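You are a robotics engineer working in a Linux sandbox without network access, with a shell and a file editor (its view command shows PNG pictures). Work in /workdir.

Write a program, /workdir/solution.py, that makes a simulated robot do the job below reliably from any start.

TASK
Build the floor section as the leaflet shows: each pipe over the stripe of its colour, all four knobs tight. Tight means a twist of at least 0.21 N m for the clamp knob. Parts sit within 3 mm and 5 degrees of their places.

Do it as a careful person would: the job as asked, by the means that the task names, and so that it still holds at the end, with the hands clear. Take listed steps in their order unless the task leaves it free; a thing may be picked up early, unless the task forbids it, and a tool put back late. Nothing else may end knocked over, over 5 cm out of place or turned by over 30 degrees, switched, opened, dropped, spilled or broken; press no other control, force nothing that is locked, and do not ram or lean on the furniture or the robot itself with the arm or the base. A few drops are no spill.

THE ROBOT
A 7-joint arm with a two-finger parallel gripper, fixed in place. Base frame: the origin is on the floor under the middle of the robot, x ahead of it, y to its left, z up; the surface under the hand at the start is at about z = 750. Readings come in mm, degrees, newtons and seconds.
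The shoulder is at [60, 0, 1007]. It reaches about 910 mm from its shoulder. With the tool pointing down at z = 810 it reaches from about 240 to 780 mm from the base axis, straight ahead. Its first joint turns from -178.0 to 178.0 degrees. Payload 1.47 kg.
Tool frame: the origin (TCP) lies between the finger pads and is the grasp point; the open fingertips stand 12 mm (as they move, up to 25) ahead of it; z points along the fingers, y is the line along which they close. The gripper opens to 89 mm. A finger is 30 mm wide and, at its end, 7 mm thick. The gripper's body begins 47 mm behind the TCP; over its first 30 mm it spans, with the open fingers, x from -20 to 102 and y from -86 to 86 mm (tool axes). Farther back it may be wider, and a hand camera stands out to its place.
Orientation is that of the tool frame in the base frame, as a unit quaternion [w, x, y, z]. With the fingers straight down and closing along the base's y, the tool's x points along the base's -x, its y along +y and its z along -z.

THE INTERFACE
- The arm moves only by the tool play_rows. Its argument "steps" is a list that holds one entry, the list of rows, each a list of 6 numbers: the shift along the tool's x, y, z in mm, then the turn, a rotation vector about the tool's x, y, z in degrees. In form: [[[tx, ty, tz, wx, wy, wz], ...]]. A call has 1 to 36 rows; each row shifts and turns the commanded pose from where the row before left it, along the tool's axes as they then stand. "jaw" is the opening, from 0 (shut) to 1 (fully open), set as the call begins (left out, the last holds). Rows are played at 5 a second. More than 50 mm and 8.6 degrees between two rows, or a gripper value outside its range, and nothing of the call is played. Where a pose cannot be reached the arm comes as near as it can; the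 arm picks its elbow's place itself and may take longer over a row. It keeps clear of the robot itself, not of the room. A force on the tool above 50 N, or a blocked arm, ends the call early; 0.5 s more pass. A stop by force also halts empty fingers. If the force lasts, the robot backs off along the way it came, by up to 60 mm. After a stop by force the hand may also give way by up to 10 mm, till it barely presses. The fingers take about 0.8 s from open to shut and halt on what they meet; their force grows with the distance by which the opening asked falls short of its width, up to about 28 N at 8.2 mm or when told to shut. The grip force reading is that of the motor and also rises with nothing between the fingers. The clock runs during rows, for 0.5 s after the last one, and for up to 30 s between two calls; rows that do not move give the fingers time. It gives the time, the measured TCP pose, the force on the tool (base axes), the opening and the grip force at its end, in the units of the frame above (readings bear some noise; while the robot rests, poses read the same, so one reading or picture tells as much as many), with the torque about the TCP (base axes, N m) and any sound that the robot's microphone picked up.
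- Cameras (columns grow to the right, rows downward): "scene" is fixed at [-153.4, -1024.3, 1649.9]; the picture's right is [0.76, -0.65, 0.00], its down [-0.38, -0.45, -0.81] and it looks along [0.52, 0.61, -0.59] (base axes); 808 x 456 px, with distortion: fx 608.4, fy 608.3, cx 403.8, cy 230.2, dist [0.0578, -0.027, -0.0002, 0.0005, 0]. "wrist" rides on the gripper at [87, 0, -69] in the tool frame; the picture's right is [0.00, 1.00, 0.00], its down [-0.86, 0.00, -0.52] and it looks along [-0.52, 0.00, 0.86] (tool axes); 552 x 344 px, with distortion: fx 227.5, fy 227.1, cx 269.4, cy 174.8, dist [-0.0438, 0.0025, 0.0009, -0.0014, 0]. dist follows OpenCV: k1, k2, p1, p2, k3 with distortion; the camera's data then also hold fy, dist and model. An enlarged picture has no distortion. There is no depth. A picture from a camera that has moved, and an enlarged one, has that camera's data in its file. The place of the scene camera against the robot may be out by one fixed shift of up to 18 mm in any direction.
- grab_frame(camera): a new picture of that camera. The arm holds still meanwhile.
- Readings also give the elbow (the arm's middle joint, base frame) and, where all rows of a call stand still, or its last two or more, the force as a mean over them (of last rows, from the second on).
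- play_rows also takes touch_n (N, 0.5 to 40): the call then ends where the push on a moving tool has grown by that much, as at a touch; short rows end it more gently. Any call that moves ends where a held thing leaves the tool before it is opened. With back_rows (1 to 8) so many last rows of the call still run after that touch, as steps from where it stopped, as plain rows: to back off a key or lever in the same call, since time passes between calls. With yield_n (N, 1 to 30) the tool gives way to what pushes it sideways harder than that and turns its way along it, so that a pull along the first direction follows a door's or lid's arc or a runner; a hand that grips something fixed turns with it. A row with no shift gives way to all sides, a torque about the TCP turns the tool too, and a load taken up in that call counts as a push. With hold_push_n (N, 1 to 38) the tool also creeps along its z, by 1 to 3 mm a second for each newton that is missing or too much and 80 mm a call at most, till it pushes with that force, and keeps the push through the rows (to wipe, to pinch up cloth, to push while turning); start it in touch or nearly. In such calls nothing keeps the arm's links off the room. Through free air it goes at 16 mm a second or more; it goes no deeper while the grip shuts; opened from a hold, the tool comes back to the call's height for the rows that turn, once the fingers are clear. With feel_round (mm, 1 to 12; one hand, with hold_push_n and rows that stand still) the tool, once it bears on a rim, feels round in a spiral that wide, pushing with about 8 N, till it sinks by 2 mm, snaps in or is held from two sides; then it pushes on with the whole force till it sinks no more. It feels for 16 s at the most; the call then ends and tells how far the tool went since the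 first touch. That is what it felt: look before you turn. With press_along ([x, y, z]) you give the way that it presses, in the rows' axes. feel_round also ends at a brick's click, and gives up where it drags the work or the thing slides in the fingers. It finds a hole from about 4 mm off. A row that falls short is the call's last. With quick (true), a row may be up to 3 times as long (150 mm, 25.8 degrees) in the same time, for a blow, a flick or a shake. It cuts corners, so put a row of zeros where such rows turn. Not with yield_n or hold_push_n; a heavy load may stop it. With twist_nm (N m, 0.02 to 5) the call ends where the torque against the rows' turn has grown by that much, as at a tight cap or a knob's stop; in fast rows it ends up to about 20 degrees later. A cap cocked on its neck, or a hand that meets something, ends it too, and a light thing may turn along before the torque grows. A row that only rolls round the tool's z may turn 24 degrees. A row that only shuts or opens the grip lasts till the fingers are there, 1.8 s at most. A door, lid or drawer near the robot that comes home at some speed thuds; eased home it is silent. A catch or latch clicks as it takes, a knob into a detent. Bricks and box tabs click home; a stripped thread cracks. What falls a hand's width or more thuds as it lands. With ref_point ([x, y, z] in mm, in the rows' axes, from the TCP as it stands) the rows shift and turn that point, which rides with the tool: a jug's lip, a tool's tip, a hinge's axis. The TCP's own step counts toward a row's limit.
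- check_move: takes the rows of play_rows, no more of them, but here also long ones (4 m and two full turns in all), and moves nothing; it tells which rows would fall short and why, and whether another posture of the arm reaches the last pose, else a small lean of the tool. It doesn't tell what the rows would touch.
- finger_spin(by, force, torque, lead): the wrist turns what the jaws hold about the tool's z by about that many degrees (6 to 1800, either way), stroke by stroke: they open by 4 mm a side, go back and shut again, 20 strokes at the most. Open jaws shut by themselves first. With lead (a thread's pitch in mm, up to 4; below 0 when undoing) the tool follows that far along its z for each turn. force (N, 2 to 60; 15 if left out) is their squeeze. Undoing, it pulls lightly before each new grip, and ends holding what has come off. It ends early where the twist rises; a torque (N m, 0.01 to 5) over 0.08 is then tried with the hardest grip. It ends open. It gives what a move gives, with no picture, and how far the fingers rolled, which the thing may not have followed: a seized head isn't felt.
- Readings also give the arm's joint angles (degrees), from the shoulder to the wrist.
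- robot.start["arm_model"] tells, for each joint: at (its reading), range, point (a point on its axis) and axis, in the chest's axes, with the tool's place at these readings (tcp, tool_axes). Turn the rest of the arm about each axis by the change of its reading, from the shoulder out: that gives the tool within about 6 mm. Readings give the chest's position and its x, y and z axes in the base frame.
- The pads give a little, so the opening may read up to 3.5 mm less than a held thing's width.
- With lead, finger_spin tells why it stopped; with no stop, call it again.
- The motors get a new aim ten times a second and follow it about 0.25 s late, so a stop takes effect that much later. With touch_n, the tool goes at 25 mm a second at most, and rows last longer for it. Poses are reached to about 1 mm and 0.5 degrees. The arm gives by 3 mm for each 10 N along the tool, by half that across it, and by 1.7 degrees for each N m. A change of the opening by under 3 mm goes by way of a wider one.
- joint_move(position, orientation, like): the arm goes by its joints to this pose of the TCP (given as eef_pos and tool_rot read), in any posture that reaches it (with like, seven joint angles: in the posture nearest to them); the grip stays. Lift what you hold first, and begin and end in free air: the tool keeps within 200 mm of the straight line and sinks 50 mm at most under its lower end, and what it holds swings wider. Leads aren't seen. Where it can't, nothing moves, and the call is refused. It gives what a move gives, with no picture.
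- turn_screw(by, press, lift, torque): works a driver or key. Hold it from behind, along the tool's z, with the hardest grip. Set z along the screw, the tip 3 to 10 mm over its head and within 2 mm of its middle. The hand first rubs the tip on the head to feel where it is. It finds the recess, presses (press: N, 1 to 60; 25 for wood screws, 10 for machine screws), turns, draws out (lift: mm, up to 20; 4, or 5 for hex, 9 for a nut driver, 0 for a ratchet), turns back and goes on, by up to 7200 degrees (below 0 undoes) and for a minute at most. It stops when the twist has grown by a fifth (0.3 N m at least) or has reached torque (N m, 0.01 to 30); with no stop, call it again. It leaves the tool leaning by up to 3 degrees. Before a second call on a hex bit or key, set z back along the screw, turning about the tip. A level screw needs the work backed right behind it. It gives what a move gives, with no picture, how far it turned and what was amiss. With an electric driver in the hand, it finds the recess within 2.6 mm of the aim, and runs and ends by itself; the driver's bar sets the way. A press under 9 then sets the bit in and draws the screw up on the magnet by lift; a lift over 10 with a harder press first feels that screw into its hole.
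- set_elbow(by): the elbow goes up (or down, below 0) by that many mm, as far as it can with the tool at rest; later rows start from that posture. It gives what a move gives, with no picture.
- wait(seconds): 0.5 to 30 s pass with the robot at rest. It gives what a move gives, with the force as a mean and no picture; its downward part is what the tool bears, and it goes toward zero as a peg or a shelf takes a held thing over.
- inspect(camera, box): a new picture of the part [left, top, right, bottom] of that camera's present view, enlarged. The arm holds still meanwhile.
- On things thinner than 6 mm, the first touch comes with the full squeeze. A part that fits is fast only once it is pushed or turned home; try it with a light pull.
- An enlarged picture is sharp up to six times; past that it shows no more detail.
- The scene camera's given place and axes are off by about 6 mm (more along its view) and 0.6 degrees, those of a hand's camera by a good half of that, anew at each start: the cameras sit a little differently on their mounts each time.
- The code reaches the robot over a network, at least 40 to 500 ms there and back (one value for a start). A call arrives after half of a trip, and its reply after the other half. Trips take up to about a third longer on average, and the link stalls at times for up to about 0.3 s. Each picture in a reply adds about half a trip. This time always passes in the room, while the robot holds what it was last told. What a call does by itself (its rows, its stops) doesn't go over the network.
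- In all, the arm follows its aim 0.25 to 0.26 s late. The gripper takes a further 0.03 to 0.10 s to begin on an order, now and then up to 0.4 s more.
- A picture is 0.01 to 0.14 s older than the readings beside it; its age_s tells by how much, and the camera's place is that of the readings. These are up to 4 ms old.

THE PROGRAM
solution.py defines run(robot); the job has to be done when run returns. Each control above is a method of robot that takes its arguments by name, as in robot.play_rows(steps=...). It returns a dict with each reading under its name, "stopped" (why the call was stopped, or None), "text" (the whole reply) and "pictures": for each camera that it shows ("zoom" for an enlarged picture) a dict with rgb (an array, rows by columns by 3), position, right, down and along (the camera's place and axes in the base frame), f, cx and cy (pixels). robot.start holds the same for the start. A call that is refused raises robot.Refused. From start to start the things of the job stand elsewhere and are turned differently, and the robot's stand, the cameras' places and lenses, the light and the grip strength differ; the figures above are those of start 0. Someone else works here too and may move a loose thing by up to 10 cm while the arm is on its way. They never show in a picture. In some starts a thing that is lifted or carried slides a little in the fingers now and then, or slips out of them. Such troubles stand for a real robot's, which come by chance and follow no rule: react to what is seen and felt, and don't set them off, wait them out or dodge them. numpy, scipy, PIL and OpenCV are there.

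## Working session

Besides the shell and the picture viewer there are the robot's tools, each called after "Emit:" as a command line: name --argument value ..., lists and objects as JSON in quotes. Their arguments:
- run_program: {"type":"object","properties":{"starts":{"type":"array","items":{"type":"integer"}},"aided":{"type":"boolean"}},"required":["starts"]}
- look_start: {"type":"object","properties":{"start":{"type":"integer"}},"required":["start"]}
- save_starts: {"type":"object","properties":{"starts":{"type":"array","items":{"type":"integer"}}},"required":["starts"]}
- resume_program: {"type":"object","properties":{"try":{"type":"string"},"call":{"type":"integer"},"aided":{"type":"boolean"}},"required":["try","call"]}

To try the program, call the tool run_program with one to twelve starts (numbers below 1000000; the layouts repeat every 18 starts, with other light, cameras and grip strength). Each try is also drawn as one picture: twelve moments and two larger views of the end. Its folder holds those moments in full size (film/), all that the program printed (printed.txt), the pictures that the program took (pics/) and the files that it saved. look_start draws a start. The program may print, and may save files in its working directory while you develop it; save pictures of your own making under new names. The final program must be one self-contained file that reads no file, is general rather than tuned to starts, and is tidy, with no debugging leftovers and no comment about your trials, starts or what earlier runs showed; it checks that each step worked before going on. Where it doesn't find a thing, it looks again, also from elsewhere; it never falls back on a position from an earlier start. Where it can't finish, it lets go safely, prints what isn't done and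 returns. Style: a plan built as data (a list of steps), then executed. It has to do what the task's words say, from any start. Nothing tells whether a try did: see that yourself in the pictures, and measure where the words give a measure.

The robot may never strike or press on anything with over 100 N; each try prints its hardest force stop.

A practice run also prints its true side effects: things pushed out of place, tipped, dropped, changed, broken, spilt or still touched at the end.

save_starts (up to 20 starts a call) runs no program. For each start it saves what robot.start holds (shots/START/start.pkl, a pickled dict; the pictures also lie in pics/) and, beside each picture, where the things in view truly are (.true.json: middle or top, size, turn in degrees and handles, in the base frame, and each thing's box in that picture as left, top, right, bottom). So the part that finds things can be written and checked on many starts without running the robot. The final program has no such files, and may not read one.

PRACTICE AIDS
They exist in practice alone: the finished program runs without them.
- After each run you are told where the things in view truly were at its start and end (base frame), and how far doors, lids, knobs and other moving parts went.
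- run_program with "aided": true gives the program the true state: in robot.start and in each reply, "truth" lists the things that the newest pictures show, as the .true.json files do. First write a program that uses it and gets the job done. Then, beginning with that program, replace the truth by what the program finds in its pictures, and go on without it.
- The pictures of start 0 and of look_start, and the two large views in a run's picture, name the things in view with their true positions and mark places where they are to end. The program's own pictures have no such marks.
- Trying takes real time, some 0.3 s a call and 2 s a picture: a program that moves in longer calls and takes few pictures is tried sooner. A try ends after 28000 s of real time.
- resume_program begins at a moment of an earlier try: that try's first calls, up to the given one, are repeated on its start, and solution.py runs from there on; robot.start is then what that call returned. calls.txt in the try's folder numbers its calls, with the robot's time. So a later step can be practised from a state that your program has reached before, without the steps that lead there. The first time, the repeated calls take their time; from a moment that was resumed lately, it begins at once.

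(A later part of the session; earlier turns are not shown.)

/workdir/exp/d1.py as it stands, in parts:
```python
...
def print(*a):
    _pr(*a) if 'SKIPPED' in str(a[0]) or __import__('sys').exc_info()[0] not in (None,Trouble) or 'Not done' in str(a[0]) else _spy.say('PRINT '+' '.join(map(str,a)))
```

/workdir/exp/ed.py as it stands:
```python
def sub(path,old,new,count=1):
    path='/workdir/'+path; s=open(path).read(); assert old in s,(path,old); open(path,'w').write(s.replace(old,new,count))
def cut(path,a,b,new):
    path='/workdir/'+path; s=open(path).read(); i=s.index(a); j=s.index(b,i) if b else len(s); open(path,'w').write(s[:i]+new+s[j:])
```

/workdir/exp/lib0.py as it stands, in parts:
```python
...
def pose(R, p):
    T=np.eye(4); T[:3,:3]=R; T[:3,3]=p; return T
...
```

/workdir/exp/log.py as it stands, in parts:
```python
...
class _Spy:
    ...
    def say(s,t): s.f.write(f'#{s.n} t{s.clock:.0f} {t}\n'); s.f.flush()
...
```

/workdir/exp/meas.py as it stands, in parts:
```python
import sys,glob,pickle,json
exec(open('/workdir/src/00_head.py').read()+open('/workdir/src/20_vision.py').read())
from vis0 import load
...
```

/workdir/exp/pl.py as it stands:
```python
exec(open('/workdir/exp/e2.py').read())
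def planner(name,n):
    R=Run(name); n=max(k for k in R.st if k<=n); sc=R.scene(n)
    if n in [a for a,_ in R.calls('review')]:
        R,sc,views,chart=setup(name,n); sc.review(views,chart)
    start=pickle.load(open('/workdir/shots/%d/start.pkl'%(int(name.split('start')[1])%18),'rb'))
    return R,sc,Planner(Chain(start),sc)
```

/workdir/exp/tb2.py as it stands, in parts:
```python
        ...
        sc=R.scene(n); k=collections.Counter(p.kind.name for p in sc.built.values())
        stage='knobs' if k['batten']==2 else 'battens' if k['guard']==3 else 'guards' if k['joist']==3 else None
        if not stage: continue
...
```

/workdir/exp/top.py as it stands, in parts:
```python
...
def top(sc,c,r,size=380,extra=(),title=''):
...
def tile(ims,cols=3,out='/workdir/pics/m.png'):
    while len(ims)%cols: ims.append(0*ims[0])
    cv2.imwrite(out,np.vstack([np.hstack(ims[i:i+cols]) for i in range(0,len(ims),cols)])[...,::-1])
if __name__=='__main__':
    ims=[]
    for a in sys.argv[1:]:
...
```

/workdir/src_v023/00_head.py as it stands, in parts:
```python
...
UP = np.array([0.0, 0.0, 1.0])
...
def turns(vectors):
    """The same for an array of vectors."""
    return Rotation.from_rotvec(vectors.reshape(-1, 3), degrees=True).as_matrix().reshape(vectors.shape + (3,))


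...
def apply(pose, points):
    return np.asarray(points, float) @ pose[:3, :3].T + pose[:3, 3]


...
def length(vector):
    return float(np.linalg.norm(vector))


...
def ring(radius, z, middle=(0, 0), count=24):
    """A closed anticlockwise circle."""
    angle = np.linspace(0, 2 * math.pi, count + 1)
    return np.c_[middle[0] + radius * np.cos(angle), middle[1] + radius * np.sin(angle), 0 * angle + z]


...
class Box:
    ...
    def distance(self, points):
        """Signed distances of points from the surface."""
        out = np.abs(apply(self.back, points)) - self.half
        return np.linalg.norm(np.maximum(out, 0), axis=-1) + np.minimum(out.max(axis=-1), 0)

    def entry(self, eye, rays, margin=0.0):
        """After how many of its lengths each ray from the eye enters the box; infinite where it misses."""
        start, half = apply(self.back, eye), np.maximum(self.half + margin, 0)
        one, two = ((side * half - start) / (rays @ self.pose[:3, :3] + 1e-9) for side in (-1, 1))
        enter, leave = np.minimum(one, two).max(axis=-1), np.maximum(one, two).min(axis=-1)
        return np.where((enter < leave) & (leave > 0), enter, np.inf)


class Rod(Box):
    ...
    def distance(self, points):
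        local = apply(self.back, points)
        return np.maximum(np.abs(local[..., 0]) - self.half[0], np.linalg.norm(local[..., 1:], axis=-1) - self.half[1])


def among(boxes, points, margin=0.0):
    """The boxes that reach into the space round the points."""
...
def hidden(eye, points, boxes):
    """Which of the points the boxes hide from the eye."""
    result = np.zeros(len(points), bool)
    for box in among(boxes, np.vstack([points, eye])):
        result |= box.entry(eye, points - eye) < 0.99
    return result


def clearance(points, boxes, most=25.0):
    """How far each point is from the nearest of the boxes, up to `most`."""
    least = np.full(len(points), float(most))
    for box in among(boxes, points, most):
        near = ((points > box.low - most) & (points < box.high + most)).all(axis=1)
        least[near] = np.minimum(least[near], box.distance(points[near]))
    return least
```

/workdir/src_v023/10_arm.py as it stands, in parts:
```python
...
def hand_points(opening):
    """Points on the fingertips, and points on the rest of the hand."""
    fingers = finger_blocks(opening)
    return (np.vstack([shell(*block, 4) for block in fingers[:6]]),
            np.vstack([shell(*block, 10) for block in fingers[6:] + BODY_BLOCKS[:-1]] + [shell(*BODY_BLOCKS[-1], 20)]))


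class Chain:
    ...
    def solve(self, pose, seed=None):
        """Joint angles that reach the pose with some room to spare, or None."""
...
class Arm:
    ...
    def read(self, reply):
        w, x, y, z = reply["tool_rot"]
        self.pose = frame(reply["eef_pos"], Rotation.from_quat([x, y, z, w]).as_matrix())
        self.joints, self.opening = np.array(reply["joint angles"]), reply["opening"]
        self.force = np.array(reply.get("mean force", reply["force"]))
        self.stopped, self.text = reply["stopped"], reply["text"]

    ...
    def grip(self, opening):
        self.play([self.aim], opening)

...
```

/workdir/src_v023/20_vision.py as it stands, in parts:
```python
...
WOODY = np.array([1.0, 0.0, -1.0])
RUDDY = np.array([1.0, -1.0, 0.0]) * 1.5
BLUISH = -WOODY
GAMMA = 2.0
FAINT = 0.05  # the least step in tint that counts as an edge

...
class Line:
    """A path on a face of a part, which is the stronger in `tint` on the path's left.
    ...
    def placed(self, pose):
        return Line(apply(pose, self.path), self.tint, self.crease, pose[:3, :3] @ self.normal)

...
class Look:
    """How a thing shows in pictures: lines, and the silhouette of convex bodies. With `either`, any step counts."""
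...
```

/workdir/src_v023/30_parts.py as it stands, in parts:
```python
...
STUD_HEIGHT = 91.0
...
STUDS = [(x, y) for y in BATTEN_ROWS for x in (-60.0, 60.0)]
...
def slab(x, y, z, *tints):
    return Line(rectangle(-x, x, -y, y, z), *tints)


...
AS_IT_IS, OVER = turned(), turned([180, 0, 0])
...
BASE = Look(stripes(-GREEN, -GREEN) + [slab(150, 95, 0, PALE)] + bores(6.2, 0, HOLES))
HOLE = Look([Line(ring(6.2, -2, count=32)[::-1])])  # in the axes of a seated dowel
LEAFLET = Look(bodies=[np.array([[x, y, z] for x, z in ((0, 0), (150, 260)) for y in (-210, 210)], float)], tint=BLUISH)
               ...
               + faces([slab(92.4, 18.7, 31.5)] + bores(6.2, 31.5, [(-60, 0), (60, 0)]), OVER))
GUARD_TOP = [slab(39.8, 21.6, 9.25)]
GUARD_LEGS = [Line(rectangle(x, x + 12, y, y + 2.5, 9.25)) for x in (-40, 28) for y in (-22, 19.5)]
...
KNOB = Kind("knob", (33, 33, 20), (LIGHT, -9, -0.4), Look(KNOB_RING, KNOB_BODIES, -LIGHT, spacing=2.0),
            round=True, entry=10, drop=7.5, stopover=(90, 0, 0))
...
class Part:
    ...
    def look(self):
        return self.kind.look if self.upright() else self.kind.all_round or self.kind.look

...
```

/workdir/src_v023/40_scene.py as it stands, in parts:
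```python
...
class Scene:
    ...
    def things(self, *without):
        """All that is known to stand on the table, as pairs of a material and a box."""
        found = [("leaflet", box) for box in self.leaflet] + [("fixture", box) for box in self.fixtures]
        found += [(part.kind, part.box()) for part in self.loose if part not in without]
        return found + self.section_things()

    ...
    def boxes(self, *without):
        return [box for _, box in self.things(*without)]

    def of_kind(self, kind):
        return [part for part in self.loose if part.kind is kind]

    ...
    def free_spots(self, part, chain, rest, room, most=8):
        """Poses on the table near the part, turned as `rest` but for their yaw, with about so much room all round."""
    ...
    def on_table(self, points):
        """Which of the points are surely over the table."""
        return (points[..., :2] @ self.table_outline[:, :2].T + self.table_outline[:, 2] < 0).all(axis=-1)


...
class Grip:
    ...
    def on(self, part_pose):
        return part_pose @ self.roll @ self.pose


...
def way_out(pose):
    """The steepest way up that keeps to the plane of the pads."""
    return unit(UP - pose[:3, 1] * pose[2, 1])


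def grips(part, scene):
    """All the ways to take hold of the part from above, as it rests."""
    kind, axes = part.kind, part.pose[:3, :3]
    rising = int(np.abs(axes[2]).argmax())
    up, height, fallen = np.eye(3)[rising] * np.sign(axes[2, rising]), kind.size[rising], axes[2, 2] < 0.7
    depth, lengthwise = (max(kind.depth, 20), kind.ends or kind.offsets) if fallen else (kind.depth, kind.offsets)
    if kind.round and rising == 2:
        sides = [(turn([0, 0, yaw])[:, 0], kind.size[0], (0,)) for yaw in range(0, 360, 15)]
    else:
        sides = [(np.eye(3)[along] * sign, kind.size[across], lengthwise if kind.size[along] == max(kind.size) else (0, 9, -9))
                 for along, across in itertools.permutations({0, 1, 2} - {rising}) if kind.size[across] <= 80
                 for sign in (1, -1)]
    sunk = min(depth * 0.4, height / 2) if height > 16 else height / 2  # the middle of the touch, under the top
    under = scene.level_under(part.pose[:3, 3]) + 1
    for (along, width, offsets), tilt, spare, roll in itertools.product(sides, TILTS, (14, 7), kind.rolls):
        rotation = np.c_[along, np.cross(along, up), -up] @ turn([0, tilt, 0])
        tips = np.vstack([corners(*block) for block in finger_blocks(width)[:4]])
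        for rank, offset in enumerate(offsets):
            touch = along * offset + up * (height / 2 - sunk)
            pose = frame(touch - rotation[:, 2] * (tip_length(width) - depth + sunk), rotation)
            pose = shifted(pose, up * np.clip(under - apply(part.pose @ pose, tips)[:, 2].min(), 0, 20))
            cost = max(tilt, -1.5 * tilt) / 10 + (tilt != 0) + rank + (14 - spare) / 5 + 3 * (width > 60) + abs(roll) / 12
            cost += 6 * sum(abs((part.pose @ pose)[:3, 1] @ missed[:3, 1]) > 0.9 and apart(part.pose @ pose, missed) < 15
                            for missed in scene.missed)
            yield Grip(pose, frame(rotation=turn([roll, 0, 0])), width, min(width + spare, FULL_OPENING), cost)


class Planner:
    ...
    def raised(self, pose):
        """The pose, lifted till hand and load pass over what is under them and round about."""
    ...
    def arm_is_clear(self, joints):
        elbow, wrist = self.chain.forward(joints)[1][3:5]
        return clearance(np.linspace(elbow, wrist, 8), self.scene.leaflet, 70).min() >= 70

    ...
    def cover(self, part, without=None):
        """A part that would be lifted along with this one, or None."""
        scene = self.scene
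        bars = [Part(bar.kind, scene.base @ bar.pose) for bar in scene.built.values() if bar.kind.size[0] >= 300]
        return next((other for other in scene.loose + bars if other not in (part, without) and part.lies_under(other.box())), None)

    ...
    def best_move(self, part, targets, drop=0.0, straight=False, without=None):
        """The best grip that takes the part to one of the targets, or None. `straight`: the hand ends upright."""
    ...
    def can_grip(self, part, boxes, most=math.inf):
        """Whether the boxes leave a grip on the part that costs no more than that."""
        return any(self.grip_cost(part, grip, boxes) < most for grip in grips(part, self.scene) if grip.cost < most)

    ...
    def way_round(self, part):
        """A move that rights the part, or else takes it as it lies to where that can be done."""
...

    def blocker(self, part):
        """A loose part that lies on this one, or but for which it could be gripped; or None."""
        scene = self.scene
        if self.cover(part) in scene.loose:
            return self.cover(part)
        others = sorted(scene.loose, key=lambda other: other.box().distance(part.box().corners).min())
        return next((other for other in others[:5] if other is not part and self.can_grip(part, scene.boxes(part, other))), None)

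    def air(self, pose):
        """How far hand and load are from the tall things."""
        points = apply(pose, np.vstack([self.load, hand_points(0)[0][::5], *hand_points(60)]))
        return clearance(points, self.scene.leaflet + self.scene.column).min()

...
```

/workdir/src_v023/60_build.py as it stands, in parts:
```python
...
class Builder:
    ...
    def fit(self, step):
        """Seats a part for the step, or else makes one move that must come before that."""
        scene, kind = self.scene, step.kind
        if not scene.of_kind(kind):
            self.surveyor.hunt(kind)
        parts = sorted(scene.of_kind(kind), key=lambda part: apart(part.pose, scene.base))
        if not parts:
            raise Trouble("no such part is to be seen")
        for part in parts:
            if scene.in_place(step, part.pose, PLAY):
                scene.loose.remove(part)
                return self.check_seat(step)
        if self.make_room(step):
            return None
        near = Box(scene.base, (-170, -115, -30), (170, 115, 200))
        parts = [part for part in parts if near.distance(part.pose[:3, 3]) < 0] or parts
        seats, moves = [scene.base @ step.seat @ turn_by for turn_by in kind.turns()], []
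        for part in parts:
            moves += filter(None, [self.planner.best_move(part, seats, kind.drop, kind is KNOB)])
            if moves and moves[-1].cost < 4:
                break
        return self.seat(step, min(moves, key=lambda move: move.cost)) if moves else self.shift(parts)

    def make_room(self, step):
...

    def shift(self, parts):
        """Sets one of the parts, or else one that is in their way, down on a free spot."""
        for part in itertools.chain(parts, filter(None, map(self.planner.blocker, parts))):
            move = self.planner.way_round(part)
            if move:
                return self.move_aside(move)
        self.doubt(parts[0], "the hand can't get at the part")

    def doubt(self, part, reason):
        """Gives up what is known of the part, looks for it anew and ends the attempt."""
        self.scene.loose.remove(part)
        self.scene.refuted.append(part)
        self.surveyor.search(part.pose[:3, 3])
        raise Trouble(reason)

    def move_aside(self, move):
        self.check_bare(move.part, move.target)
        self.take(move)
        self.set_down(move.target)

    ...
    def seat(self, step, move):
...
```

View /workdir/pics/m.png

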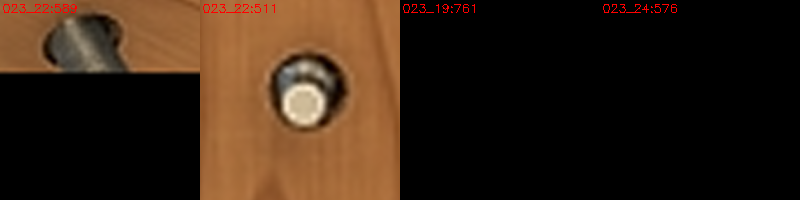

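```bash
cd /workdir; export OMP_NUM_THREADS=1; grep -n "either\|anywhere" src/*.py | cut -c1-170; cat src/35_find.py
```

```text
src/20_vision.py:110:    """How a thing shows in pictures: lines, and the silhouette of convex bodies. With `either`, any step counts."""
src/20_vision.py:112:    def __init__(self, lines=(), bodies=(), tint=LIGHT, either=False, spacing=4.0):
src/20_vision.py:113:        self.lines, self.bodies, self.tint, self.either, self.spacing = list(lines), bodies, tint, either, spacing
src/20_vision.py:117:    def anywhere(self):
src/20_vision.py:120:        look.either = True
src/20_vision.py:163:        return np.sqrt((step ** 2).mean(axis=-1)) if self.either else (step * tints).sum(axis=-1)
src/30_parts.py:146:JOIST = Kind("joist", (186, 38, 63), (WOODY, 0.03, 0.7), Look(JOIST_TOP, tint=PALE), Look(JOIST_FACES, either=True, spacing=5.0),
src/30_parts.py:153:GUARD = Kind("guard", (80, 44, 18.5), (WOODY, -1, 0.3), Look(GUARD_TOP, either=True, spacing=3.0),
src/30_parts.py:154:             Look(GUARD_FACES, either=True, spacing=3.0), strips=[(43.2, 9.25, AS_IT_IS), (43.2, -7.5, OVER)],
src/30_parts.py:157:              Look(BATTEN_FACES, either=True, spacing=5.0), strips=[(49.5, 9, AS_IT_IS), (17.5, 25, SIDES[0])],
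src/35_find.py:44:        points, tints, power = look.marks[0], look.marks[3], 2 if look.either else 1
src/35_find.py:77:    step = Look(either=True).contrast(view, spots, normals, None, 1.5)
src/35_find.py:86:    i, j = np.nonzero(np.abs(planes[0] @ planes[1].T - 0.74) < 0.25)  # neither the same plane nor opposed
src/35_find.py:164:        """The fit of a part that may lie anywhere within the slack along its length."""
src/35_find.py:173:        face = Look([slab(size / 2, width / 2, 0, kind.look.tint)], either=kind.look.either, spacing=1 + size / 40)
src/40_scene.py:53:        return Look(BASE.lines + [line.placed(part.pose) for part in self.built.values() if not part.kind.look.either
src/40_scene.py:139:        return locate(views, step.kind.look.anywhere(), seat, [along, 4.5, 0, 0, 0, swing], [0.75, 0.75, 1, 1, 1, stride],
src/60_build.py:166:        fits = [settle([view], kind.look.anywhere(), shifted(nudged(pose, np.eye(6)[4] * angle, axes, pads), -UP * sag),

# ----------------------------------------------------------------------------- finding things

class Chart:
    """A grid over a part of the table, in which views are laid over one another."""

    def __init__(self, views, low, high, screens=(), step=2.0):
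        self.views, self.low, self.high, self.screens, self.step = views, low, high, screens, step
        self.xy = np.stack(np.meshgrid(np.arange(low[0], high[0], step), np.arange(low[1], high[1], step)), axis=-1)

    def covers(self, pose):
        return bool((pose[:2, 3] > self.low).all() and (pose[:2, 3] < self.high).all())

    def cells(self, z):
        return np.dstack([self.xy, z + 0 * self.xy[..., 0]])

    def layers(self, z, tint):
        """For each view, how strong each cell would be in the tint if it were at the height z."""
        cells = self.cells(z)
        for view in self.views:
            layer = sample(view.tinted(tint), view.project(cells))
            seen = np.isfinite(layer)
            seen[seen] = ~hidden(view.eye, cells[seen], self.screens)
            yield np.where(seen, layer, np.nan)

    def peaks(self, score, apart_by, least, most):
        """The highest cells, so many mm apart."""
        score, size = np.nan_to_num(score).astype(np.float32), 2 * round(apart_by / self.step) + 1
        tops = np.argwhere((score >= cv2.dilate(score, np.ones((size, size)))) & (score > least))
        return sorted(map(tuple, tops), key=lambda cell: -score[cell])[:most]

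    def slopes(self, z, tint, power):
        """The direction of the edges at the height z as a complex number, the mean of all views."""
        total, count = 0, 0
        for layer in self.layers(z, tint):
            along_y, along_x = np.gradient(cv2.GaussianBlur(layer, (0, 0), 0.8))
            slope = along_x + 1j * along_y
            seen, slope = np.isfinite(slope), np.nan_to_num(slope)
            total, count = total + (slope / (np.abs(slope) + FAINT * 0.6)) ** power, count + seen
        return total / np.maximum(count, 1)

    def matches(self, look, z, period, most):
        """The best level poses at the height z for the lines of `look`, which repeat after a turn by `period`."""
        points, tints, power = look.marks[0], look.marks[3], 2 if look.either else 1
        spots, inward = points[:, 0] + 1j * points[:, 1], -look.outward[:, 0] - 1j * look.outward[:, 1]
        margin, (rows, columns) = int(np.abs(spots).max() / self.step) + 2, self.xy.shape[:2]
        fields = [(np.pad(self.slopes(z, tint, power).astype(np.complex64), margin), (tints == tint).all(axis=1))
                  for tint in np.unique(tints, axis=0)]
        best, best_yaw = np.full((rows, columns), -1.0, np.float32), np.zeros((rows, columns))
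        for yaw in np.arange(0, period, math.degrees(1.5 / margin)):
            spin, score = np.exp(1j * math.radians(yaw)), np.zeros((rows, columns), np.float32)
            for values, chosen in fields:
                for cell, normal in zip(np.round(spots[chosen] * spin / self.step), (inward[chosen] * spin) ** power):
                    x, y = int(cell.real) + margin, int(cell.imag) + margin
                    window = values[y:y + rows, x:x + columns]
                    score += window.real * np.float32(normal.real) + window.imag * np.float32(normal.imag)
            best_yaw[score > best] = yaw
            best = np.maximum(best, score)
        return [level([*self.xy[cell], z], best_yaw[cell]) for cell in self.peaks(best / len(points), 12, 0.1, most)]

    def blobs(self, z, tint, radius):
        """The points at the heights z where a patch of about that radius stands out in the tint, the clearest first."""
        total, count = 0, 0
        for layer in self.layers(z, tint):
            seen, size = np.isfinite(layer).astype(np.float32), 0.65 * radius / self.step
            inner, outer = (cv2.GaussianBlur(np.nan_to_num(layer), (0, 0), blur) / cv2.GaussianBlur(seen, (0, 0), blur).clip(1e-3)
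                            for blur in (size, 2 * size))
            total, count = total + seen * (inner - outer), count + seen
        cells = self.cells(z)
        return np.reshape([cells[cell] for cell in self.peaks(total / np.maximum(count, 1), radius, 0.012, 400)], (-1, 3))


def clarity(view, ends):
    """How clearly the view shows an edge along each of the lines; NaN where it can't tell."""
    spots = view.project(ends[:, :1] + (ends[:, 1:] - ends[:, :1]) * np.linspace(0.1, 0.9, 8)[:, None])
    normals = unit(spots[:, -1:] - spots[:, :1])[..., ::-1] * [1, -1]
    step = Look(either=True).contrast(view, spots, normals, None, 1.5)
    seen = np.isfinite(step).sum(axis=1)
    return np.nansum(step / (step + 3 * FAINT), axis=1) / np.where(seen > 3, seen, np.nan)


def matched_edges(one, two):
    """The lines in space that would explain a straight edge in each of the two views."""
    rays = [view.rays(view.segments) for view in (one, two)]
    planes = [unit(np.cross(pair[:, 0], pair[:, 1])) for pair in rays]
    i, j = np.nonzero(np.abs(planes[0] @ planes[1].T - 0.74) < 0.25)  # neither the same plane nor opposed

    def cut(view, pairs, other, normals):
        reach = (normals @ (other.eye - view.eye))[:, None] / ((pairs * normals[:, None]).sum(axis=2) + 1e-9)
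        return view.eye + pairs * reach.clip(0, 2000)[..., None]

    first, second = cut(one, rays[0][i], two, planes[1][j]), cut(two, rays[1][j], one, planes[0][i])
    way = first[:, 1:] - first[:, :1]
    shares = (((second - first[:, :1]) * way).sum(axis=2) / ((way ** 2).sum(axis=2) + 1e-9)).clip(0, 1)
    shared = (shares[:, 1] - shares[:, 0]) * np.linalg.norm(way[:, 0], axis=1)
    return (first[:, :1] + way * shares[..., None])[shared > 12]


def between_edges(ends, worth, width, size):
    """The strips of that width and at most that size that lie between two of the lines.

    Gives, the worthiest first, the pose of each and how far along it the middle of the whole may lie.
    """
    ways, middles = unit(ends[:, 1] - ends[:, 0]), ends.mean(axis=1)
    spans = np.linalg.norm(ends[:, 1] - ends[:, 0], axis=1)
    i, j = np.nonzero(np.triu(np.abs(ways @ ways.T) > 0.99, 1))
    x = unit(ways[i] * spans[i, None] ** 2 + ways[j] * (spans[j] ** 2 * np.sign((ways[i] * ways[j]).sum(axis=1)))[:, None])
    along = ((np.concatenate([ends[i], ends[j]], axis=1) - middles[i, None]) * x[:, None]).sum(axis=2)
    across = middles[j] - middles[i] - x * along[:, 2:].mean(axis=1, keepdims=True)
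    slack = size - np.ptp(along, axis=1)
    fits = (np.abs(np.linalg.norm(across, axis=1) - width) < 2.2 + width / 40) & (slack > -6)
    for k in sorted(np.flatnonzero(fits), key=lambda k: -worth[i[k]] * worth[j[k]]):
        z = unit(np.cross(x[k], across[k]))
        z = z if z[2] > 0 else -z
        middle = middles[i[k]] + across[k] / 2 + x[k] * (along[k].min() + along[k].max()) / 2
        yield frame(middle, np.c_[x[k], np.cross(z, x[k]), z]), max(slack[k], 0) / 2 + 3


def flattened(pose):
    """The pose, turned till the steepest of its axes is vertical."""
    rising = np.abs(pose[2, :3]).argmax()
    axis = pose[:3, rising] * np.sign(pose[2, rising])
    return frame(pose[:3, 3], turn(unit(np.cross(axis, UP)) * math.degrees(math.acos(min(axis[2], 1)))) @ pose[:3, :3])


def table_like(colours):
    """The share of the colours, given against the table's, that could be the table in light or shade."""
    colours = colours[np.isfinite(colours[:, 0])]
    return np.mean((np.abs(colours @ WOODY) < 0.16) & (colours @ LIGHT > -0.65)) if len(colours) else 1.0


class Finder:
    """Finds parts in a set of views, beside what the scene already holds."""

    def __init__(self, views, scene, *without):
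        self.views, self.scene, self.screens = views, scene, scene.boxes(*without)

    def near(self, point, most=4):
        """The views that show the point best: steeply and closely."""
        def merit(view):
            return view.scale(point) * unit(view.eye - point)[2] ** 4
        return sorted((view for view in self.views if view.shows(point)), key=merit, reverse=True)[:most]

    def rated(self, ends, sources):
        """The lines that could be edges of a part, and their worth: their length, as far as other views bear them out."""
        heights = ends[..., 2] - self.scene.floor
        ends = ends[((heights > 0) & (heights < 200)).all(axis=1) & (np.abs(unit(ends[:, 1] - ends[:, 0])[:, 2]) < 0.75)]
        for view in sources:
            ends = ends[~hidden(view.eye, ends.mean(axis=1), self.screens)]
        if not len(ends):
            return ends, np.zeros(0)
        votes = np.array([np.where(hidden(view.eye, ends.mean(axis=1), self.screens), np.nan, clarity(view, ends))
                          for view in self.views if view not in sources] + [np.full(len(ends), 0.3)])
        return ends, np.nanmean(votes, axis=0) ** 2 * np.linalg.norm(ends[:, 1] - ends[:, 0], axis=1)

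    def edges(self):
        """Lines in space that two views show, with their worth."""
        found = [self.rated(matched_edges(*pair), pair) for pair in itertools.combinations(self.views, 2)
                 if pair[0].shows(pair[1].ground(pair[1].centre, self.scene.floor))]
        return [np.concatenate(column) for column in zip((np.zeros((0, 2, 3)), np.zeros(0)), *found)]

    def slid(self, kind, pose, slack):
        """The fit of a part that may lie anywhere within the slack along its length."""
        spans = np.eye(6)[np.argmax(kind.size)] * slack
        return locate(self.near(pose[:3, 3]), kind.all_round or kind.look, pose, spans, [2] * 6, pose[:3, :3], self.screens,
                      [3, 3, 3, 6, 3, 3])

    def flat_fits(self, kind, chart, strip, z):
        """Fits of the part as it would lie at the level z with that face up."""
        width, height, turn_up = strip
        size = max(kind.size)
        face = Look([slab(size / 2, width / 2, 0, kind.look.tint)], either=kind.look.either, spacing=1 + size / 40)
        poses = chart.matches(face, z + height - apply(turn_up, kind.points())[:, 2].min(), 180, 10 + 2 * KIT[kind])
        return [self.slid(kind, pose @ frame([0, 0, -height]) @ turn_up, size / 8) for pose in poses
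                if clearance(pose[None, :3, 3], self.screens)[0] > 0]

    def leaning_fits(self, kind, chart):
        """Fits of the part with one of its long faces between two edges in space."""
        ends, worth = self.edges
        middles, fits = ends.mean(axis=1), []
        free = np.flatnonzero(((middles[:, :2] > chart.low) & (middles[:, :2] < chart.high)).all(axis=1)
                              & (clearance(middles, self.screens, 3) > 2))
        best = free[np.argsort(-worth[free])[:1200]]
        for width, height, turn_up in kind.strips:
            kept = []
            for pose, slack in itertools.islice(between_edges(ends[best], worth[best], width, max(kind.size)), 1500):
                if not height:
                    pose = kind.plain(pose @ turn_up) @ inverse(turn_up)
                if len(kept) < 25 and not any(
                        (np.abs((pose[:3, :3] * other[:3, :3]).sum(axis=0)) > [0.997, 0.98, 0]).all()
                        and (np.abs(apply(inverse(other), pose[:3, 3])) < [reach, 4, 5]).all() for other, reach in kept):
                    kept.append((pose, slack))
            fits += [self.slid(kind, pose @ frame([0, 0, -height]) @ turn_up, slack) for pose, slack in kept]
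        return fits

    def dowel_fits(self, chart):
        """Fits of standing dowels, at patches of their size and colour."""
        points = chart.blobs(self.scene.level_under(chart.cells(self.scene.floor)) + 20, WOODY, 5)
        points = [point for point in points[clearance(points, self.screens) > 3] if self.coloured(DOWEL, frame(point))]
        return [locate(self.near(point), DOWEL.look, frame(point), [8, 8, 0, 0, 0, 0], [1] * 6, screens=self.screens)
                for point in points[:60]]

    def knob_fits(self, chart, z):
        """Fits of knobs at the dark discs above the level z."""
        discs = [pose for pose in chart.matches(Look([Line(ring(15.5, 0), -LIGHT)]), z + 15, 1, 60)
                 if clearance(pose[None, :3, 3], self.screens)[0] > 3 and self.coloured(KNOB, pose)]
        upright = sorted((locate(self.near(disc[:3, 3]), KNOB.look, shifted(disc, -5 * UP), [12, 12, 0, 0, 0, 15], [2, 2, 1, 1, 1, 15],
                                 screens=self.screens) for disc in discs[:20]), key=Fit.merit, reverse=True)
        return upright + [fit for best in upright[:5] for fit in self.tumbled(KNOB, best.pose[:3, 3])]

    def colour_poses(self, kind, chart, evidence, most):
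        """Poses that cover the patches of the part's colour."""
        axis, poses = 2 if kind.round else 0, []
        for cloud in evidence.patches(chart, most + 2):
            kept = []
            for pose in evidence.climb(self.near(cloud.mean(axis=0), 5), cloud):
                if not any(length((pose - other)[:3, 3]) < 3 and abs(pose[:3, axis] @ other[:3, axis]) > 0.98 for other in kept):
                    kept.append(pose)
            poses += [twin for pose in kept[:3] for twin in kind.twins(pose)]
        return poses

    def edge_fits(self, kind, chart):
        """Lists of fits, for the likeliest ways to rest first."""
        if kind is DOWEL:
            yield self.dowel_fits(chart)
        if kind is KNOB:
            for rise in (0, BASE_THICKNESS, 55, 85, 105):
                yield self.knob_fits(chart, self.scene.floor + rise)
        for strip, z in itertools.product(kind.strips, self.scene.levels(kind)):
            yield self.flat_fits(kind, chart, strip, z)
        if kind.strips:
            yield self.leaning_fits(kind, chart)
        if kind is GUARD:
            yield [self.slid(kind, pose @ frame([0, 0, -40]) @ ENDS[1], 2) for z in self.scene.levels(kind)
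                   for pose in chart.matches(Look([GUARD_END], spacing=2.0), z + 80, 360, 6)]

    def guesses(self, kind, chart, evidence, most):
        """Lists of rough poses: by colour, if the part's is known, and then by edges."""
        if evidence.maps:
            yield self.colour_poses(kind, chart, evidence, most)
        for fits in self.edge_fits(kind, chart):
            fits = [fit for fit in fits if fit.support > 0.35 and (kind is GUARD or self.coloured(kind, fit.pose))]
            yield [fit.pose for fit in sorted(fits, key=Fit.merit, reverse=True)[:8 + 4 * most]]

    def tumbled(self, kind, point):
        """The fits of a knob at about that point, for the ways it could be turned that match best."""
        views, shifts = self.near(point), lattice([6, 6, 6, 0, 0, 0], [3] * 6)
        tried = []
        for tilt, step in ((0, 360), (25, 60), (50, 30), (90, 30), (135, 45), (180, 360)):
            for yaw, spin in itertools.product(range(0, 360, step), (0, 30)):
                pose = frame(point) @ turned([0, 0, yaw], [0, tilt, 0], [0, 0, spin])
                scores = sweep(views, kind.look, pose, shifts, 2, screens=self.screens)
                tried.append((scores.max(), nudged(pose, shifts[scores.argmax()])))
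        tried.sort(key=lambda item: -item[0])
        poses = [pose for _, pose in tried[:3]] + [next(pose for _, pose in tried if pose[2, 2] * sign > 0.99) for sign in (1, -1)]
        return [settle(views, kind.look, pose, [3, 3, 3, 12, 12, 20], 3, pose[:3, :3], self.screens) for pose in poses]

    def refit(self, part, span=4.0):
        """The fit of a part that may have been shifted and turned a little on its support."""
        swing = 30 if part.kind is KNOB else min(20, math.degrees(1.5 * span / max(part.kind.size[:2])))
        if part.kind is DOWEL:
            swing = 0 if abs(part.pose[2, 2]) > 0.9 else 15
        return locate(self.near(part.pose[:3, 3]), part.look(), part.pose, [span, span, 0, 0, 0, swing],
                      [span / 4, span / 4, 1, 1, 1, max(swing / 6, 0.3)], screens=self.screens)

    def finished(self, kind, pose):
        """The exact fit from a rough pose; it is level where the part lies flat on the table or the base."""
        views, look, fit = self.near(pose[:3, 3]), kind.all_round or kind.look, Fit(pose, 0, 0)
        for reach in (3, 2):
            fit = settle(views, look, fit.pose, [3, 3, 3, 6, 4, 4], reach, fit.pose[:3, :3], self.screens)
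        pose = kind.plain(fit.pose)
        flat = flattened(pose)
        gap = apply(flat, kind.points())[:, 2].min() - self.scene.level_under(pose[:3, 3])
        if abs(gap) < 4 and np.abs(apply(flat, kind.points()) - apply(pose, kind.points())).max() < 5:
            levelled = self.refit(Part(kind, shifted(flat, -gap * UP)), 2)
            if levelled.support > fit.support - 0.1:
                return Fit(levelled.pose, max(levelled.support, fit.support), fit.count)
        return Fit(pose, fit.support, fit.count)

    def coloured(self, kind, pose):
        """Whether the views show the part's colour at the pose."""
        tint, least, most = kind.shade
        inside = apply(pose, np.outer(np.linspace(-0.4, 0.4, 9), np.diag(kind.size)[np.argmax(kind.size)]))
        shades = np.concatenate([np.zeros(0)] + [
            (view.colour(inside) - view.brightness() - self.scene.table_colour)[~hidden(view.eye, inside, self.screens)] @ tint
            for view in self.near(pose[:3, 3])])
        shades = shades[np.isfinite(shades)]
        return len(shades) > 0 and least < np.median(shades) < most

    def possible(self, kind, fit):
        """Whether the part rests on something there, cuts into nothing and doesn't owe its edges to another thing."""
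        points, middle = apply(fit.pose, kind.points()), fit.pose[:3, 3]
        height, gap = points[:, 2].min() - self.scene.floor, clearance(points, self.screens).min()
        if fit.support > 0.8 and fit.fill > 0.25:
            return points[self.scene.on_table(points), 2].min(initial=middle[2]) > self.scene.floor - 5
        edges = apply(fit.pose, (kind.all_round or kind.look).edges(self.near(middle)[0], fit.pose)[0])
        borrowed = np.sum(clearance(edges, self.screens) < 0.3) > 0.45 * len(edges) and fit.fill < 0.25
        return height > -5 and gap > -12 and min(height, gap) < 14 and clearance(middle[None], self.screens)[0] > 0 and not borrowed

    def credible(self, kind, fit, others):
        """Whether the fit is good enough, and is not one of those other parts once more."""
        if fit.score() < 0.68 or fit.fill <= 0 or fit.count <= 20 or not self.near(fit.pose[:3, 3]):
            return False
        shared = np.mean(clearance(apply(fit.pose, kind.skin[0]), [part.box() for part in others]) < 1.5)
        return shared < 0.4 and self.possible(kind, fit)

    def judged(self, fit, evidence):
        fit.fill = evidence.fill(self.near(fit.pose[:3, 3], 5), fit.pose)
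        return fit

    def find(self, kind, chart, most, hints=()):
        """Up to so many parts of that kind on the chart. Sure ones are taken at once, doubtful ones at the end."""
        parts, fits, evidence = [], [], Evidence(self.views, self.scene, kind)

        def accept(least):
            for fit in sorted(fits, key=Fit.rank, reverse=True):
                if len(parts) < most and fit.support > least and self.credible(kind, fit, self.scene.placed(kind) + parts):
                    parts.append(Part(kind, fit.pose, fit.support > 0.8 and fit.pose[2, 2] > 0.995))
                    parts[-1].fit = fit
                    self.screens = self.screens + [parts[-1].box(1)]

        for poses in itertools.chain([hints], self.guesses(kind, chart, evidence, most)):
            for pose in poses:
                fits.append(self.judged(self.finished(kind, pose), evidence))
                fits[-1].support -= 0.1 * sum(other.kind is kind and other.box().distance(fits[-1].pose[:3, 3]) < 0
                                              for other in self.scene.refuted)
            accept(0.88)
            if len(parts) == most:
                break
        accept(0.5)
        self.fits = fits
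        return parts

    def fixture(self, blocks, lines, chart):
        """Boxes round the fixture that is made of these blocks, if the views show it."""
        look = Look([Line(rectangle(low[0], high[0], low[1], high[1], high[2]), RUDDY) for low, high in blocks] + lines, spacing=3.0)
        fits = [locate(self.near(pose[:3, 3]), look, pose, [6, 6, 0, 0, 0, 2], [1.5, 1.5, 1, 1, 1, 1], screens=self.screens)
                for pose in chart.matches(look, self.scene.floor - blocks[0][0][2], 180, 8)]
        best = max(fits, key=Fit.merit, default=None)
        self.fit = best
        return [Box(best.pose, *block) for block in blocks] if best and best.support > 0.6 else []
```

```bash
cd /workdir; export OMP_NUM_THREADS=1; python3 - <<'EOF'
exec(open('/workdir/exp/ed.py').read())
sub('src/00_head.py','''    result = np.zeros(len(points), bool)
    for box in among(boxes, np.vstack([points, eye])):
        result |= box.entry(eye, points - eye) < 0.99
    return result''','''    result, short = np.zeros(len(points), bool), 1 - 1.5 / np.linalg.norm(points - eye, axis=-1)
    for box in among(boxes, np.vstack([points, eye])):
        result |= box.entry(eye, points - eye) < short
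    return result''')
sub('src/20_vision.py','''BLUISH = -WOODY
''','''BLUISH = -WOODY
ANY = np.zeros(3)  # any step in colour will do
''')
sub('src/20_vision.py','''        return np.sqrt((step ** 2).mean(axis=-1)) if self.either else (step * tints).sum(axis=-1)''',
'''        if self.either or not tints.all():
            size = np.sqrt((step ** 2).mean(axis=-1))
            return size if self.either else np.where(tints.any(axis=-1), (step * tints).sum(axis=-1), size)
        return (step * tints).sum(axis=-1)''')
sub('src/20_vision.py','if self.either or not tints.all():','if self.either or not tints.any(axis=-1).all():')
sub('src/30_parts.py','GUARD_TOP = [slab(39.8, 21.6, 9.25)]','GUARD_TOP = [slab(39.8, 21.6, 9.25, ANY, ANY)]')
sub('src/30_parts.py','HOLE = Look(','STUD_TOPS = [Line(ring(3, STUD_HEIGHT, middle, 12), ANY, ANY) for middle in STUDS]\nHOLE = Look(')
sub('src/40_scene.py','''        return Look(BASE.lines + [line.placed(part.pose) for part in self.built.values() if not part.kind.look.either
                                  for line in part.kind.look.lines])''','''        return Look(BASE.lines + STUD_TOPS + [line.placed(part.pose) for part in self.built.values() for line in part.kind.look.lines])''')
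sub('exp/tb2.py',"if k['joist']==3 else None","if k['joist']==3 else 'joists' if k['dowel']==6 else 'dowels'")
EOF
python3 exp/tb2.py | tail -32
```

```text
27 519 battens [-0.2 -0.2 -0.3] 0.52 160
dowels 132 rms [0.38, 0.38, 0.31] max [0.8 0.9 0.5] sup 0.99 0.94 n 244.0
joists 36 rms [0.48, 0.37, 0.24] max [1.1 0.7 0.3] sup 0.89 0.67 n 239.0
guards 66 rms [0.43, 0.37, 0.19] max [1.1 1.1 0.5] sup 0.8 0.64 n 189.0
battens 20 rms [0.33, 0.44, 0.29] max [0.7 1.1 0.6] sup 0.83 0.52 n 160.0
knobs 23 rms [0.32, 0.69, 0.39] max [0.6 1.3 0.6] sup 0.71 0.59 n 272.0
```

```bash
cd /workdir; export OMP_NUM_THREADS=1; python3 - <<'EOF'
exec(open('/workdir/exp/ed.py').read())
sub('src/40_scene.py','else (0, 9, -9))','else (0, 9, -9, 13, -13))')
cut('src/40_scene.py','    def blocker(self, part):','    def air(self, pose):','''    def blockers(self, part):
        """The loose part that lies on this one, or else the fewest but for which it could be gripped."""
        scene = self.scene
        if self.cover(part) in scene.loose:
            return [self.cover(part)]
        others = sorted(set(scene.loose) - {part}, key=lambda other: other.box().distance(part.box().corners).min())[:6]
        if not self.can_grip(part, scene.boxes(part, *others)):
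            return []
        for other in others[::-1]:
            if self.can_grip(part, scene.boxes(part, *set(others) - {other})):
                others.remove(other)
        return others

    def freeing(self, parts):
        """A move that takes one of the parts, or else what is in their way, to a free spot; or None."""
        waiting = list(parts)
        for part in waiting:
            move = self.way_round(part)
            if move:
                return move
            self.scene.taken.append(part.box(55))
            waiting += [other for other in self.blockers(part) if other not in waiting]
        return None

''')
cut('src/60_build.py','    def shift(self, parts):','    def doubt(self','')
sub('src/60_build.py','''        return self.seat(step, min(moves, key=lambda move: move.cost)) if moves else self.shift(parts)
''','''        if moves:
            return self.seat(step, min(moves, key=lambda move: move.cost))
        move = self.planner.freeing(parts)
        return self.move_aside(move) if move else self.doubt(parts[0], "the hand can't get at the part")
''')
EOF
cat > exp/fr.py <<'EOF'
# plays the planner's moves through till the nearest part of a kind can be seated: python3 exp/fr.py RUN:call:kind:x,y
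exec(open('/workdir/exp/top.py').read().split("if __name__=='__main__':\n    ims=[]")[0])
import time
def seatable(pl,sc,part):
    step=next(s for s in PLAN if s.kind is part.kind and s not in sc.built)
    return pl.best_move(part,[sc.base@step.seat@t for t in part.kind.turns()],part.kind.drop,part.kind is KNOB)
def play(pl,sc,part,say=print):
    for i in range(9):
        t=time.process_time(); m=seatable(pl,sc,part)
        if m: say(f'  seat cost {m.cost:.1f}'); return i
        m=pl.freeing([part])
        if not m: say(f'  STUCK {time.process_time()-t:.0f}s'); return None
        say(f'  {m.part.kind.name} {wt(m.part.pose)} -> {wt(m.target)} cost {m.cost:.1f} w{m.grip.width} {time.process_time()-t:.0f}s'); m.part.pose=m.target
if __name__=='__main__':
    ims=[]
    for a in sys.argv[1:]:
        f=a.split(':'); R,sc,pl=planner(f[0].replace('_','_start'),int(f[1])); c=vec(f[3]); print(a)
        part=min(sc.of_kind(K[f[2].replace('_',' ')]),key=lambda p:length(p.pose[:2,3]-c)); play(pl,sc,part)
        ims.append(top(sc,c,400,title=a))
    tile(ims)
EOF
python3 exp/fr.py 023_23:206:dowel:603,266 023_26:90:dowel:562,67 023_28:182:dowel:658,234 023_30:212:dowel:458,330 023_32:217:dowel:487,232 023_34:247:dowel:314,168 023_26:279:dowel:519,85 2>&1 | tail -60
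```

```text
023_23:206:dowel:603,266
  STUCK 2s
023_26:90:dowel:562,67
  dowel [562.6  67.  755.   69.7  68.6  68.6] -> [ 360.  -520.   755.2   68.8  -70.   -70. ] cost 5.6 w40 2s
  seat cost 12.4
023_28:182:dowel:658,234
  STUCK 0s
023_30:212:dowel:458,330
  STUCK 1s
023_32:217:dowel:487,232
  STUCK 1s
023_34:247:dowel:314,168
  STUCK 1s
023_26:279:dowel:519,85
  joist [460.4 132.8 781.7  -0.   -0.  175.4] -> [620.  280.  781.7   0.    0.  165. ] cost 0.2 w38 1s
  seat cost 8.9
```

```bash
cd /workdir; export OMP_NUM_THREADS=1; cat > exp/fr2.py <<'EOF'
exec(open('/workdir/exp/fr.py').read().split("if __name__=='__main__':\n    ims=[]\n    for a in sys.argv[1:]:\n        f=a.split(':'); R,sc,pl=planner(f[0].replace('_','_start'),int(f[1])); c=")[0])
def why(pl,pose,opening,boxes,names):
    tips,rest=(apply(pose,p) for p in hand_points(opening))
    if tips[:,2].min()<pl.scene.floor-.5 or rest[:,2].min()<pl.scene.floor+6: return 'floor'
    for back,rise in ((0,0),(20,0),(20,25),(20,70)):
        sh=way_out(pose)*back+UP*rise
        for b,n in zip(boxes,names):
            if clearance(tips+sh,[b]).min()<.5: return 'tips '+n
            if clearance(rest+sh,[b]).min()<3.5: return 'body '+n
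    j=pl.chain.solve(pose)
    if j is None: return 'reach'
    if not pl.arm_is_clear(j): return 'arm'
    if pl.chain.solve(pl.raised(pose),j) is None: return 'raised'
    return 'OK'
for a in sys.argv[1:]:
    f=a.split(':'); R,sc,pl=planner(f[0].replace('_','_start'),int(f[1])); c=vec(f[3]); print(a)
    part=min(sc.of_kind(K[f[2].replace('_',' ')]),key=lambda p:length(p.pose[:2,3]-c))
    todo=[part]+pl.blockers(part)
    for p in todo:
        th=sc.things(p); names=[str(getattr(m,'name',m)) for m,_ in th]
        print(' ',p.kind.name,wt(p.pose),'cover',pl.cover(p) and pl.cover(p).kind.name,collections.Counter(why(pl,g.on(p.pose),g.opening,[b for _,b in th],names) for g in grips(p,sc)).most_common())
        print('    spots',len(sc.free_spots(p,pl.chain,AS_IT_IS,45)),len(sc.free_spots(p,pl.chain,AS_IT_IS,100)),'way',bool(pl.way_round(p)))
EOF
python3 exp/fr2.py 023_23:206:dowel:603,266 023_28:182:dowel:658,234 023_30:212:dowel:458,330 023_32:217:dowel:487,232 023_34:247:dowel:314,168  2>&1 | tail -60
```

```text
023_23:206:dowel:603,266
  dowel [603.  266.6 755.   64.1 -76.9 -76.9] cover None [('tips joist', 301), ('body leaflet', 58), ('body joist', 41)]
    spots 8 7 way False
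  joist [618.5 311.  781.7   0.    0.    6.6] cover None [('OK', 127), ('reach', 59), ('body joist', 6), ('raised', 4), ('body leaflet', 4)]
    spots 0 0 way False
023_28:182:dowel:658,234
  dowel [658.4 234.5 754.9  89.9   4.1   4.1] cover None [('body leaflet', 163), ('tips base', 137), ('body joist', 91), ('tips leaflet', 9)]
    spots 8 2 way False
023_30:212:dowel:458,330
  dowel [ 457.9  330.7  755.     2.2 -126.3 -126.3] cover None [('tips joist', 377), ('body joist', 12), ('body fixture', 10), ('body knob', 1)]
    spots 8 6 way False
  joist [509.4 288.4 781.7  -0.    0.   -0.5] cover None [('OK', 145), ('body joist', 34), ('body leaflet', 14), ('reach', 5), ('raised', 2)]
    spots 0 0 way False
023_32:217:dowel:487,232
  dowel [487.1 232.3 754.9  67.6 -71.8 -71.8] cover None [('tips joist', 396), ('body joist', 4)]
    spots 8 4 way False
  joist [533.4 253.  781.6   0.    0.  176.6] cover None [('OK', 139), ('body joist', 45), ('reach', 16)]
    spots 1 0 way True
023_34:247:dowel:314,168
  dowel [313.9 168.3 754.8  90.    1.6   1.6] cover red pipe [('tips fixture', 209), ('tips red pipe', 180), ('body fixture', 11)]
    spots 8 3 way False
  red pipe [306.   16.5 766.4   0.    0.  -90.1] cover None [('OK', 536), ('reach', 255), ('tips fixture', 164), ('floor', 144), ('tips dowel', 70), ('body blue pipe', 18), ('body fixture', 10), ('raised', 2), ('body batten', 1)]
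    spots 0 0 way False
```

```bash
cd /workdir; export OMP_NUM_THREADS=1; cat > exp/t2.py <<'EOF'
exec(open('/workdir/exp/top.py').read().split("if __name__=='__main__':\n    ims=[]")[0])
ims=[]
for a in sys.argv[1:]:
    f=a.split(':'); R,sc,pl=planner(f[0].replace('_','_start'),int(f[1]))
    g=np.stack(np.meshgrid(np.arange(0,1000,5),np.arange(-900,900,5)),-1).reshape(-1,2).astype(float)
    ims.append(top(sc,[450,0],800,560,title=a,extra=[(g[sc.on_table(g)],(255,0,0)),(ring(660,0,(60,0),60),(0,200,200)),(ring(280,0,(60,0),60),(0,200,200))])[110:430])
tile(ims,2)
EOF
python3 exp/t2.py 023_23:206 023_30:212 023_34:247 023_28:182; python3 - <<'EOF'
import cv2,numpy as np
a=cv2.imread('/workdir/pics/m.png'); b=cv2.imread('/workdir/shots/5/pics/000_scene.png'); c=cv2.imread('/workdir/shots/12/pics/000_scene.png')
r=np.hstack([cv2.resize(x,(560,316)) for x in (b,c)]); cv2.imwrite('/workdir/pics/m.png',np.vstack([a,r]))
EOF
```

```text
(no output)
```

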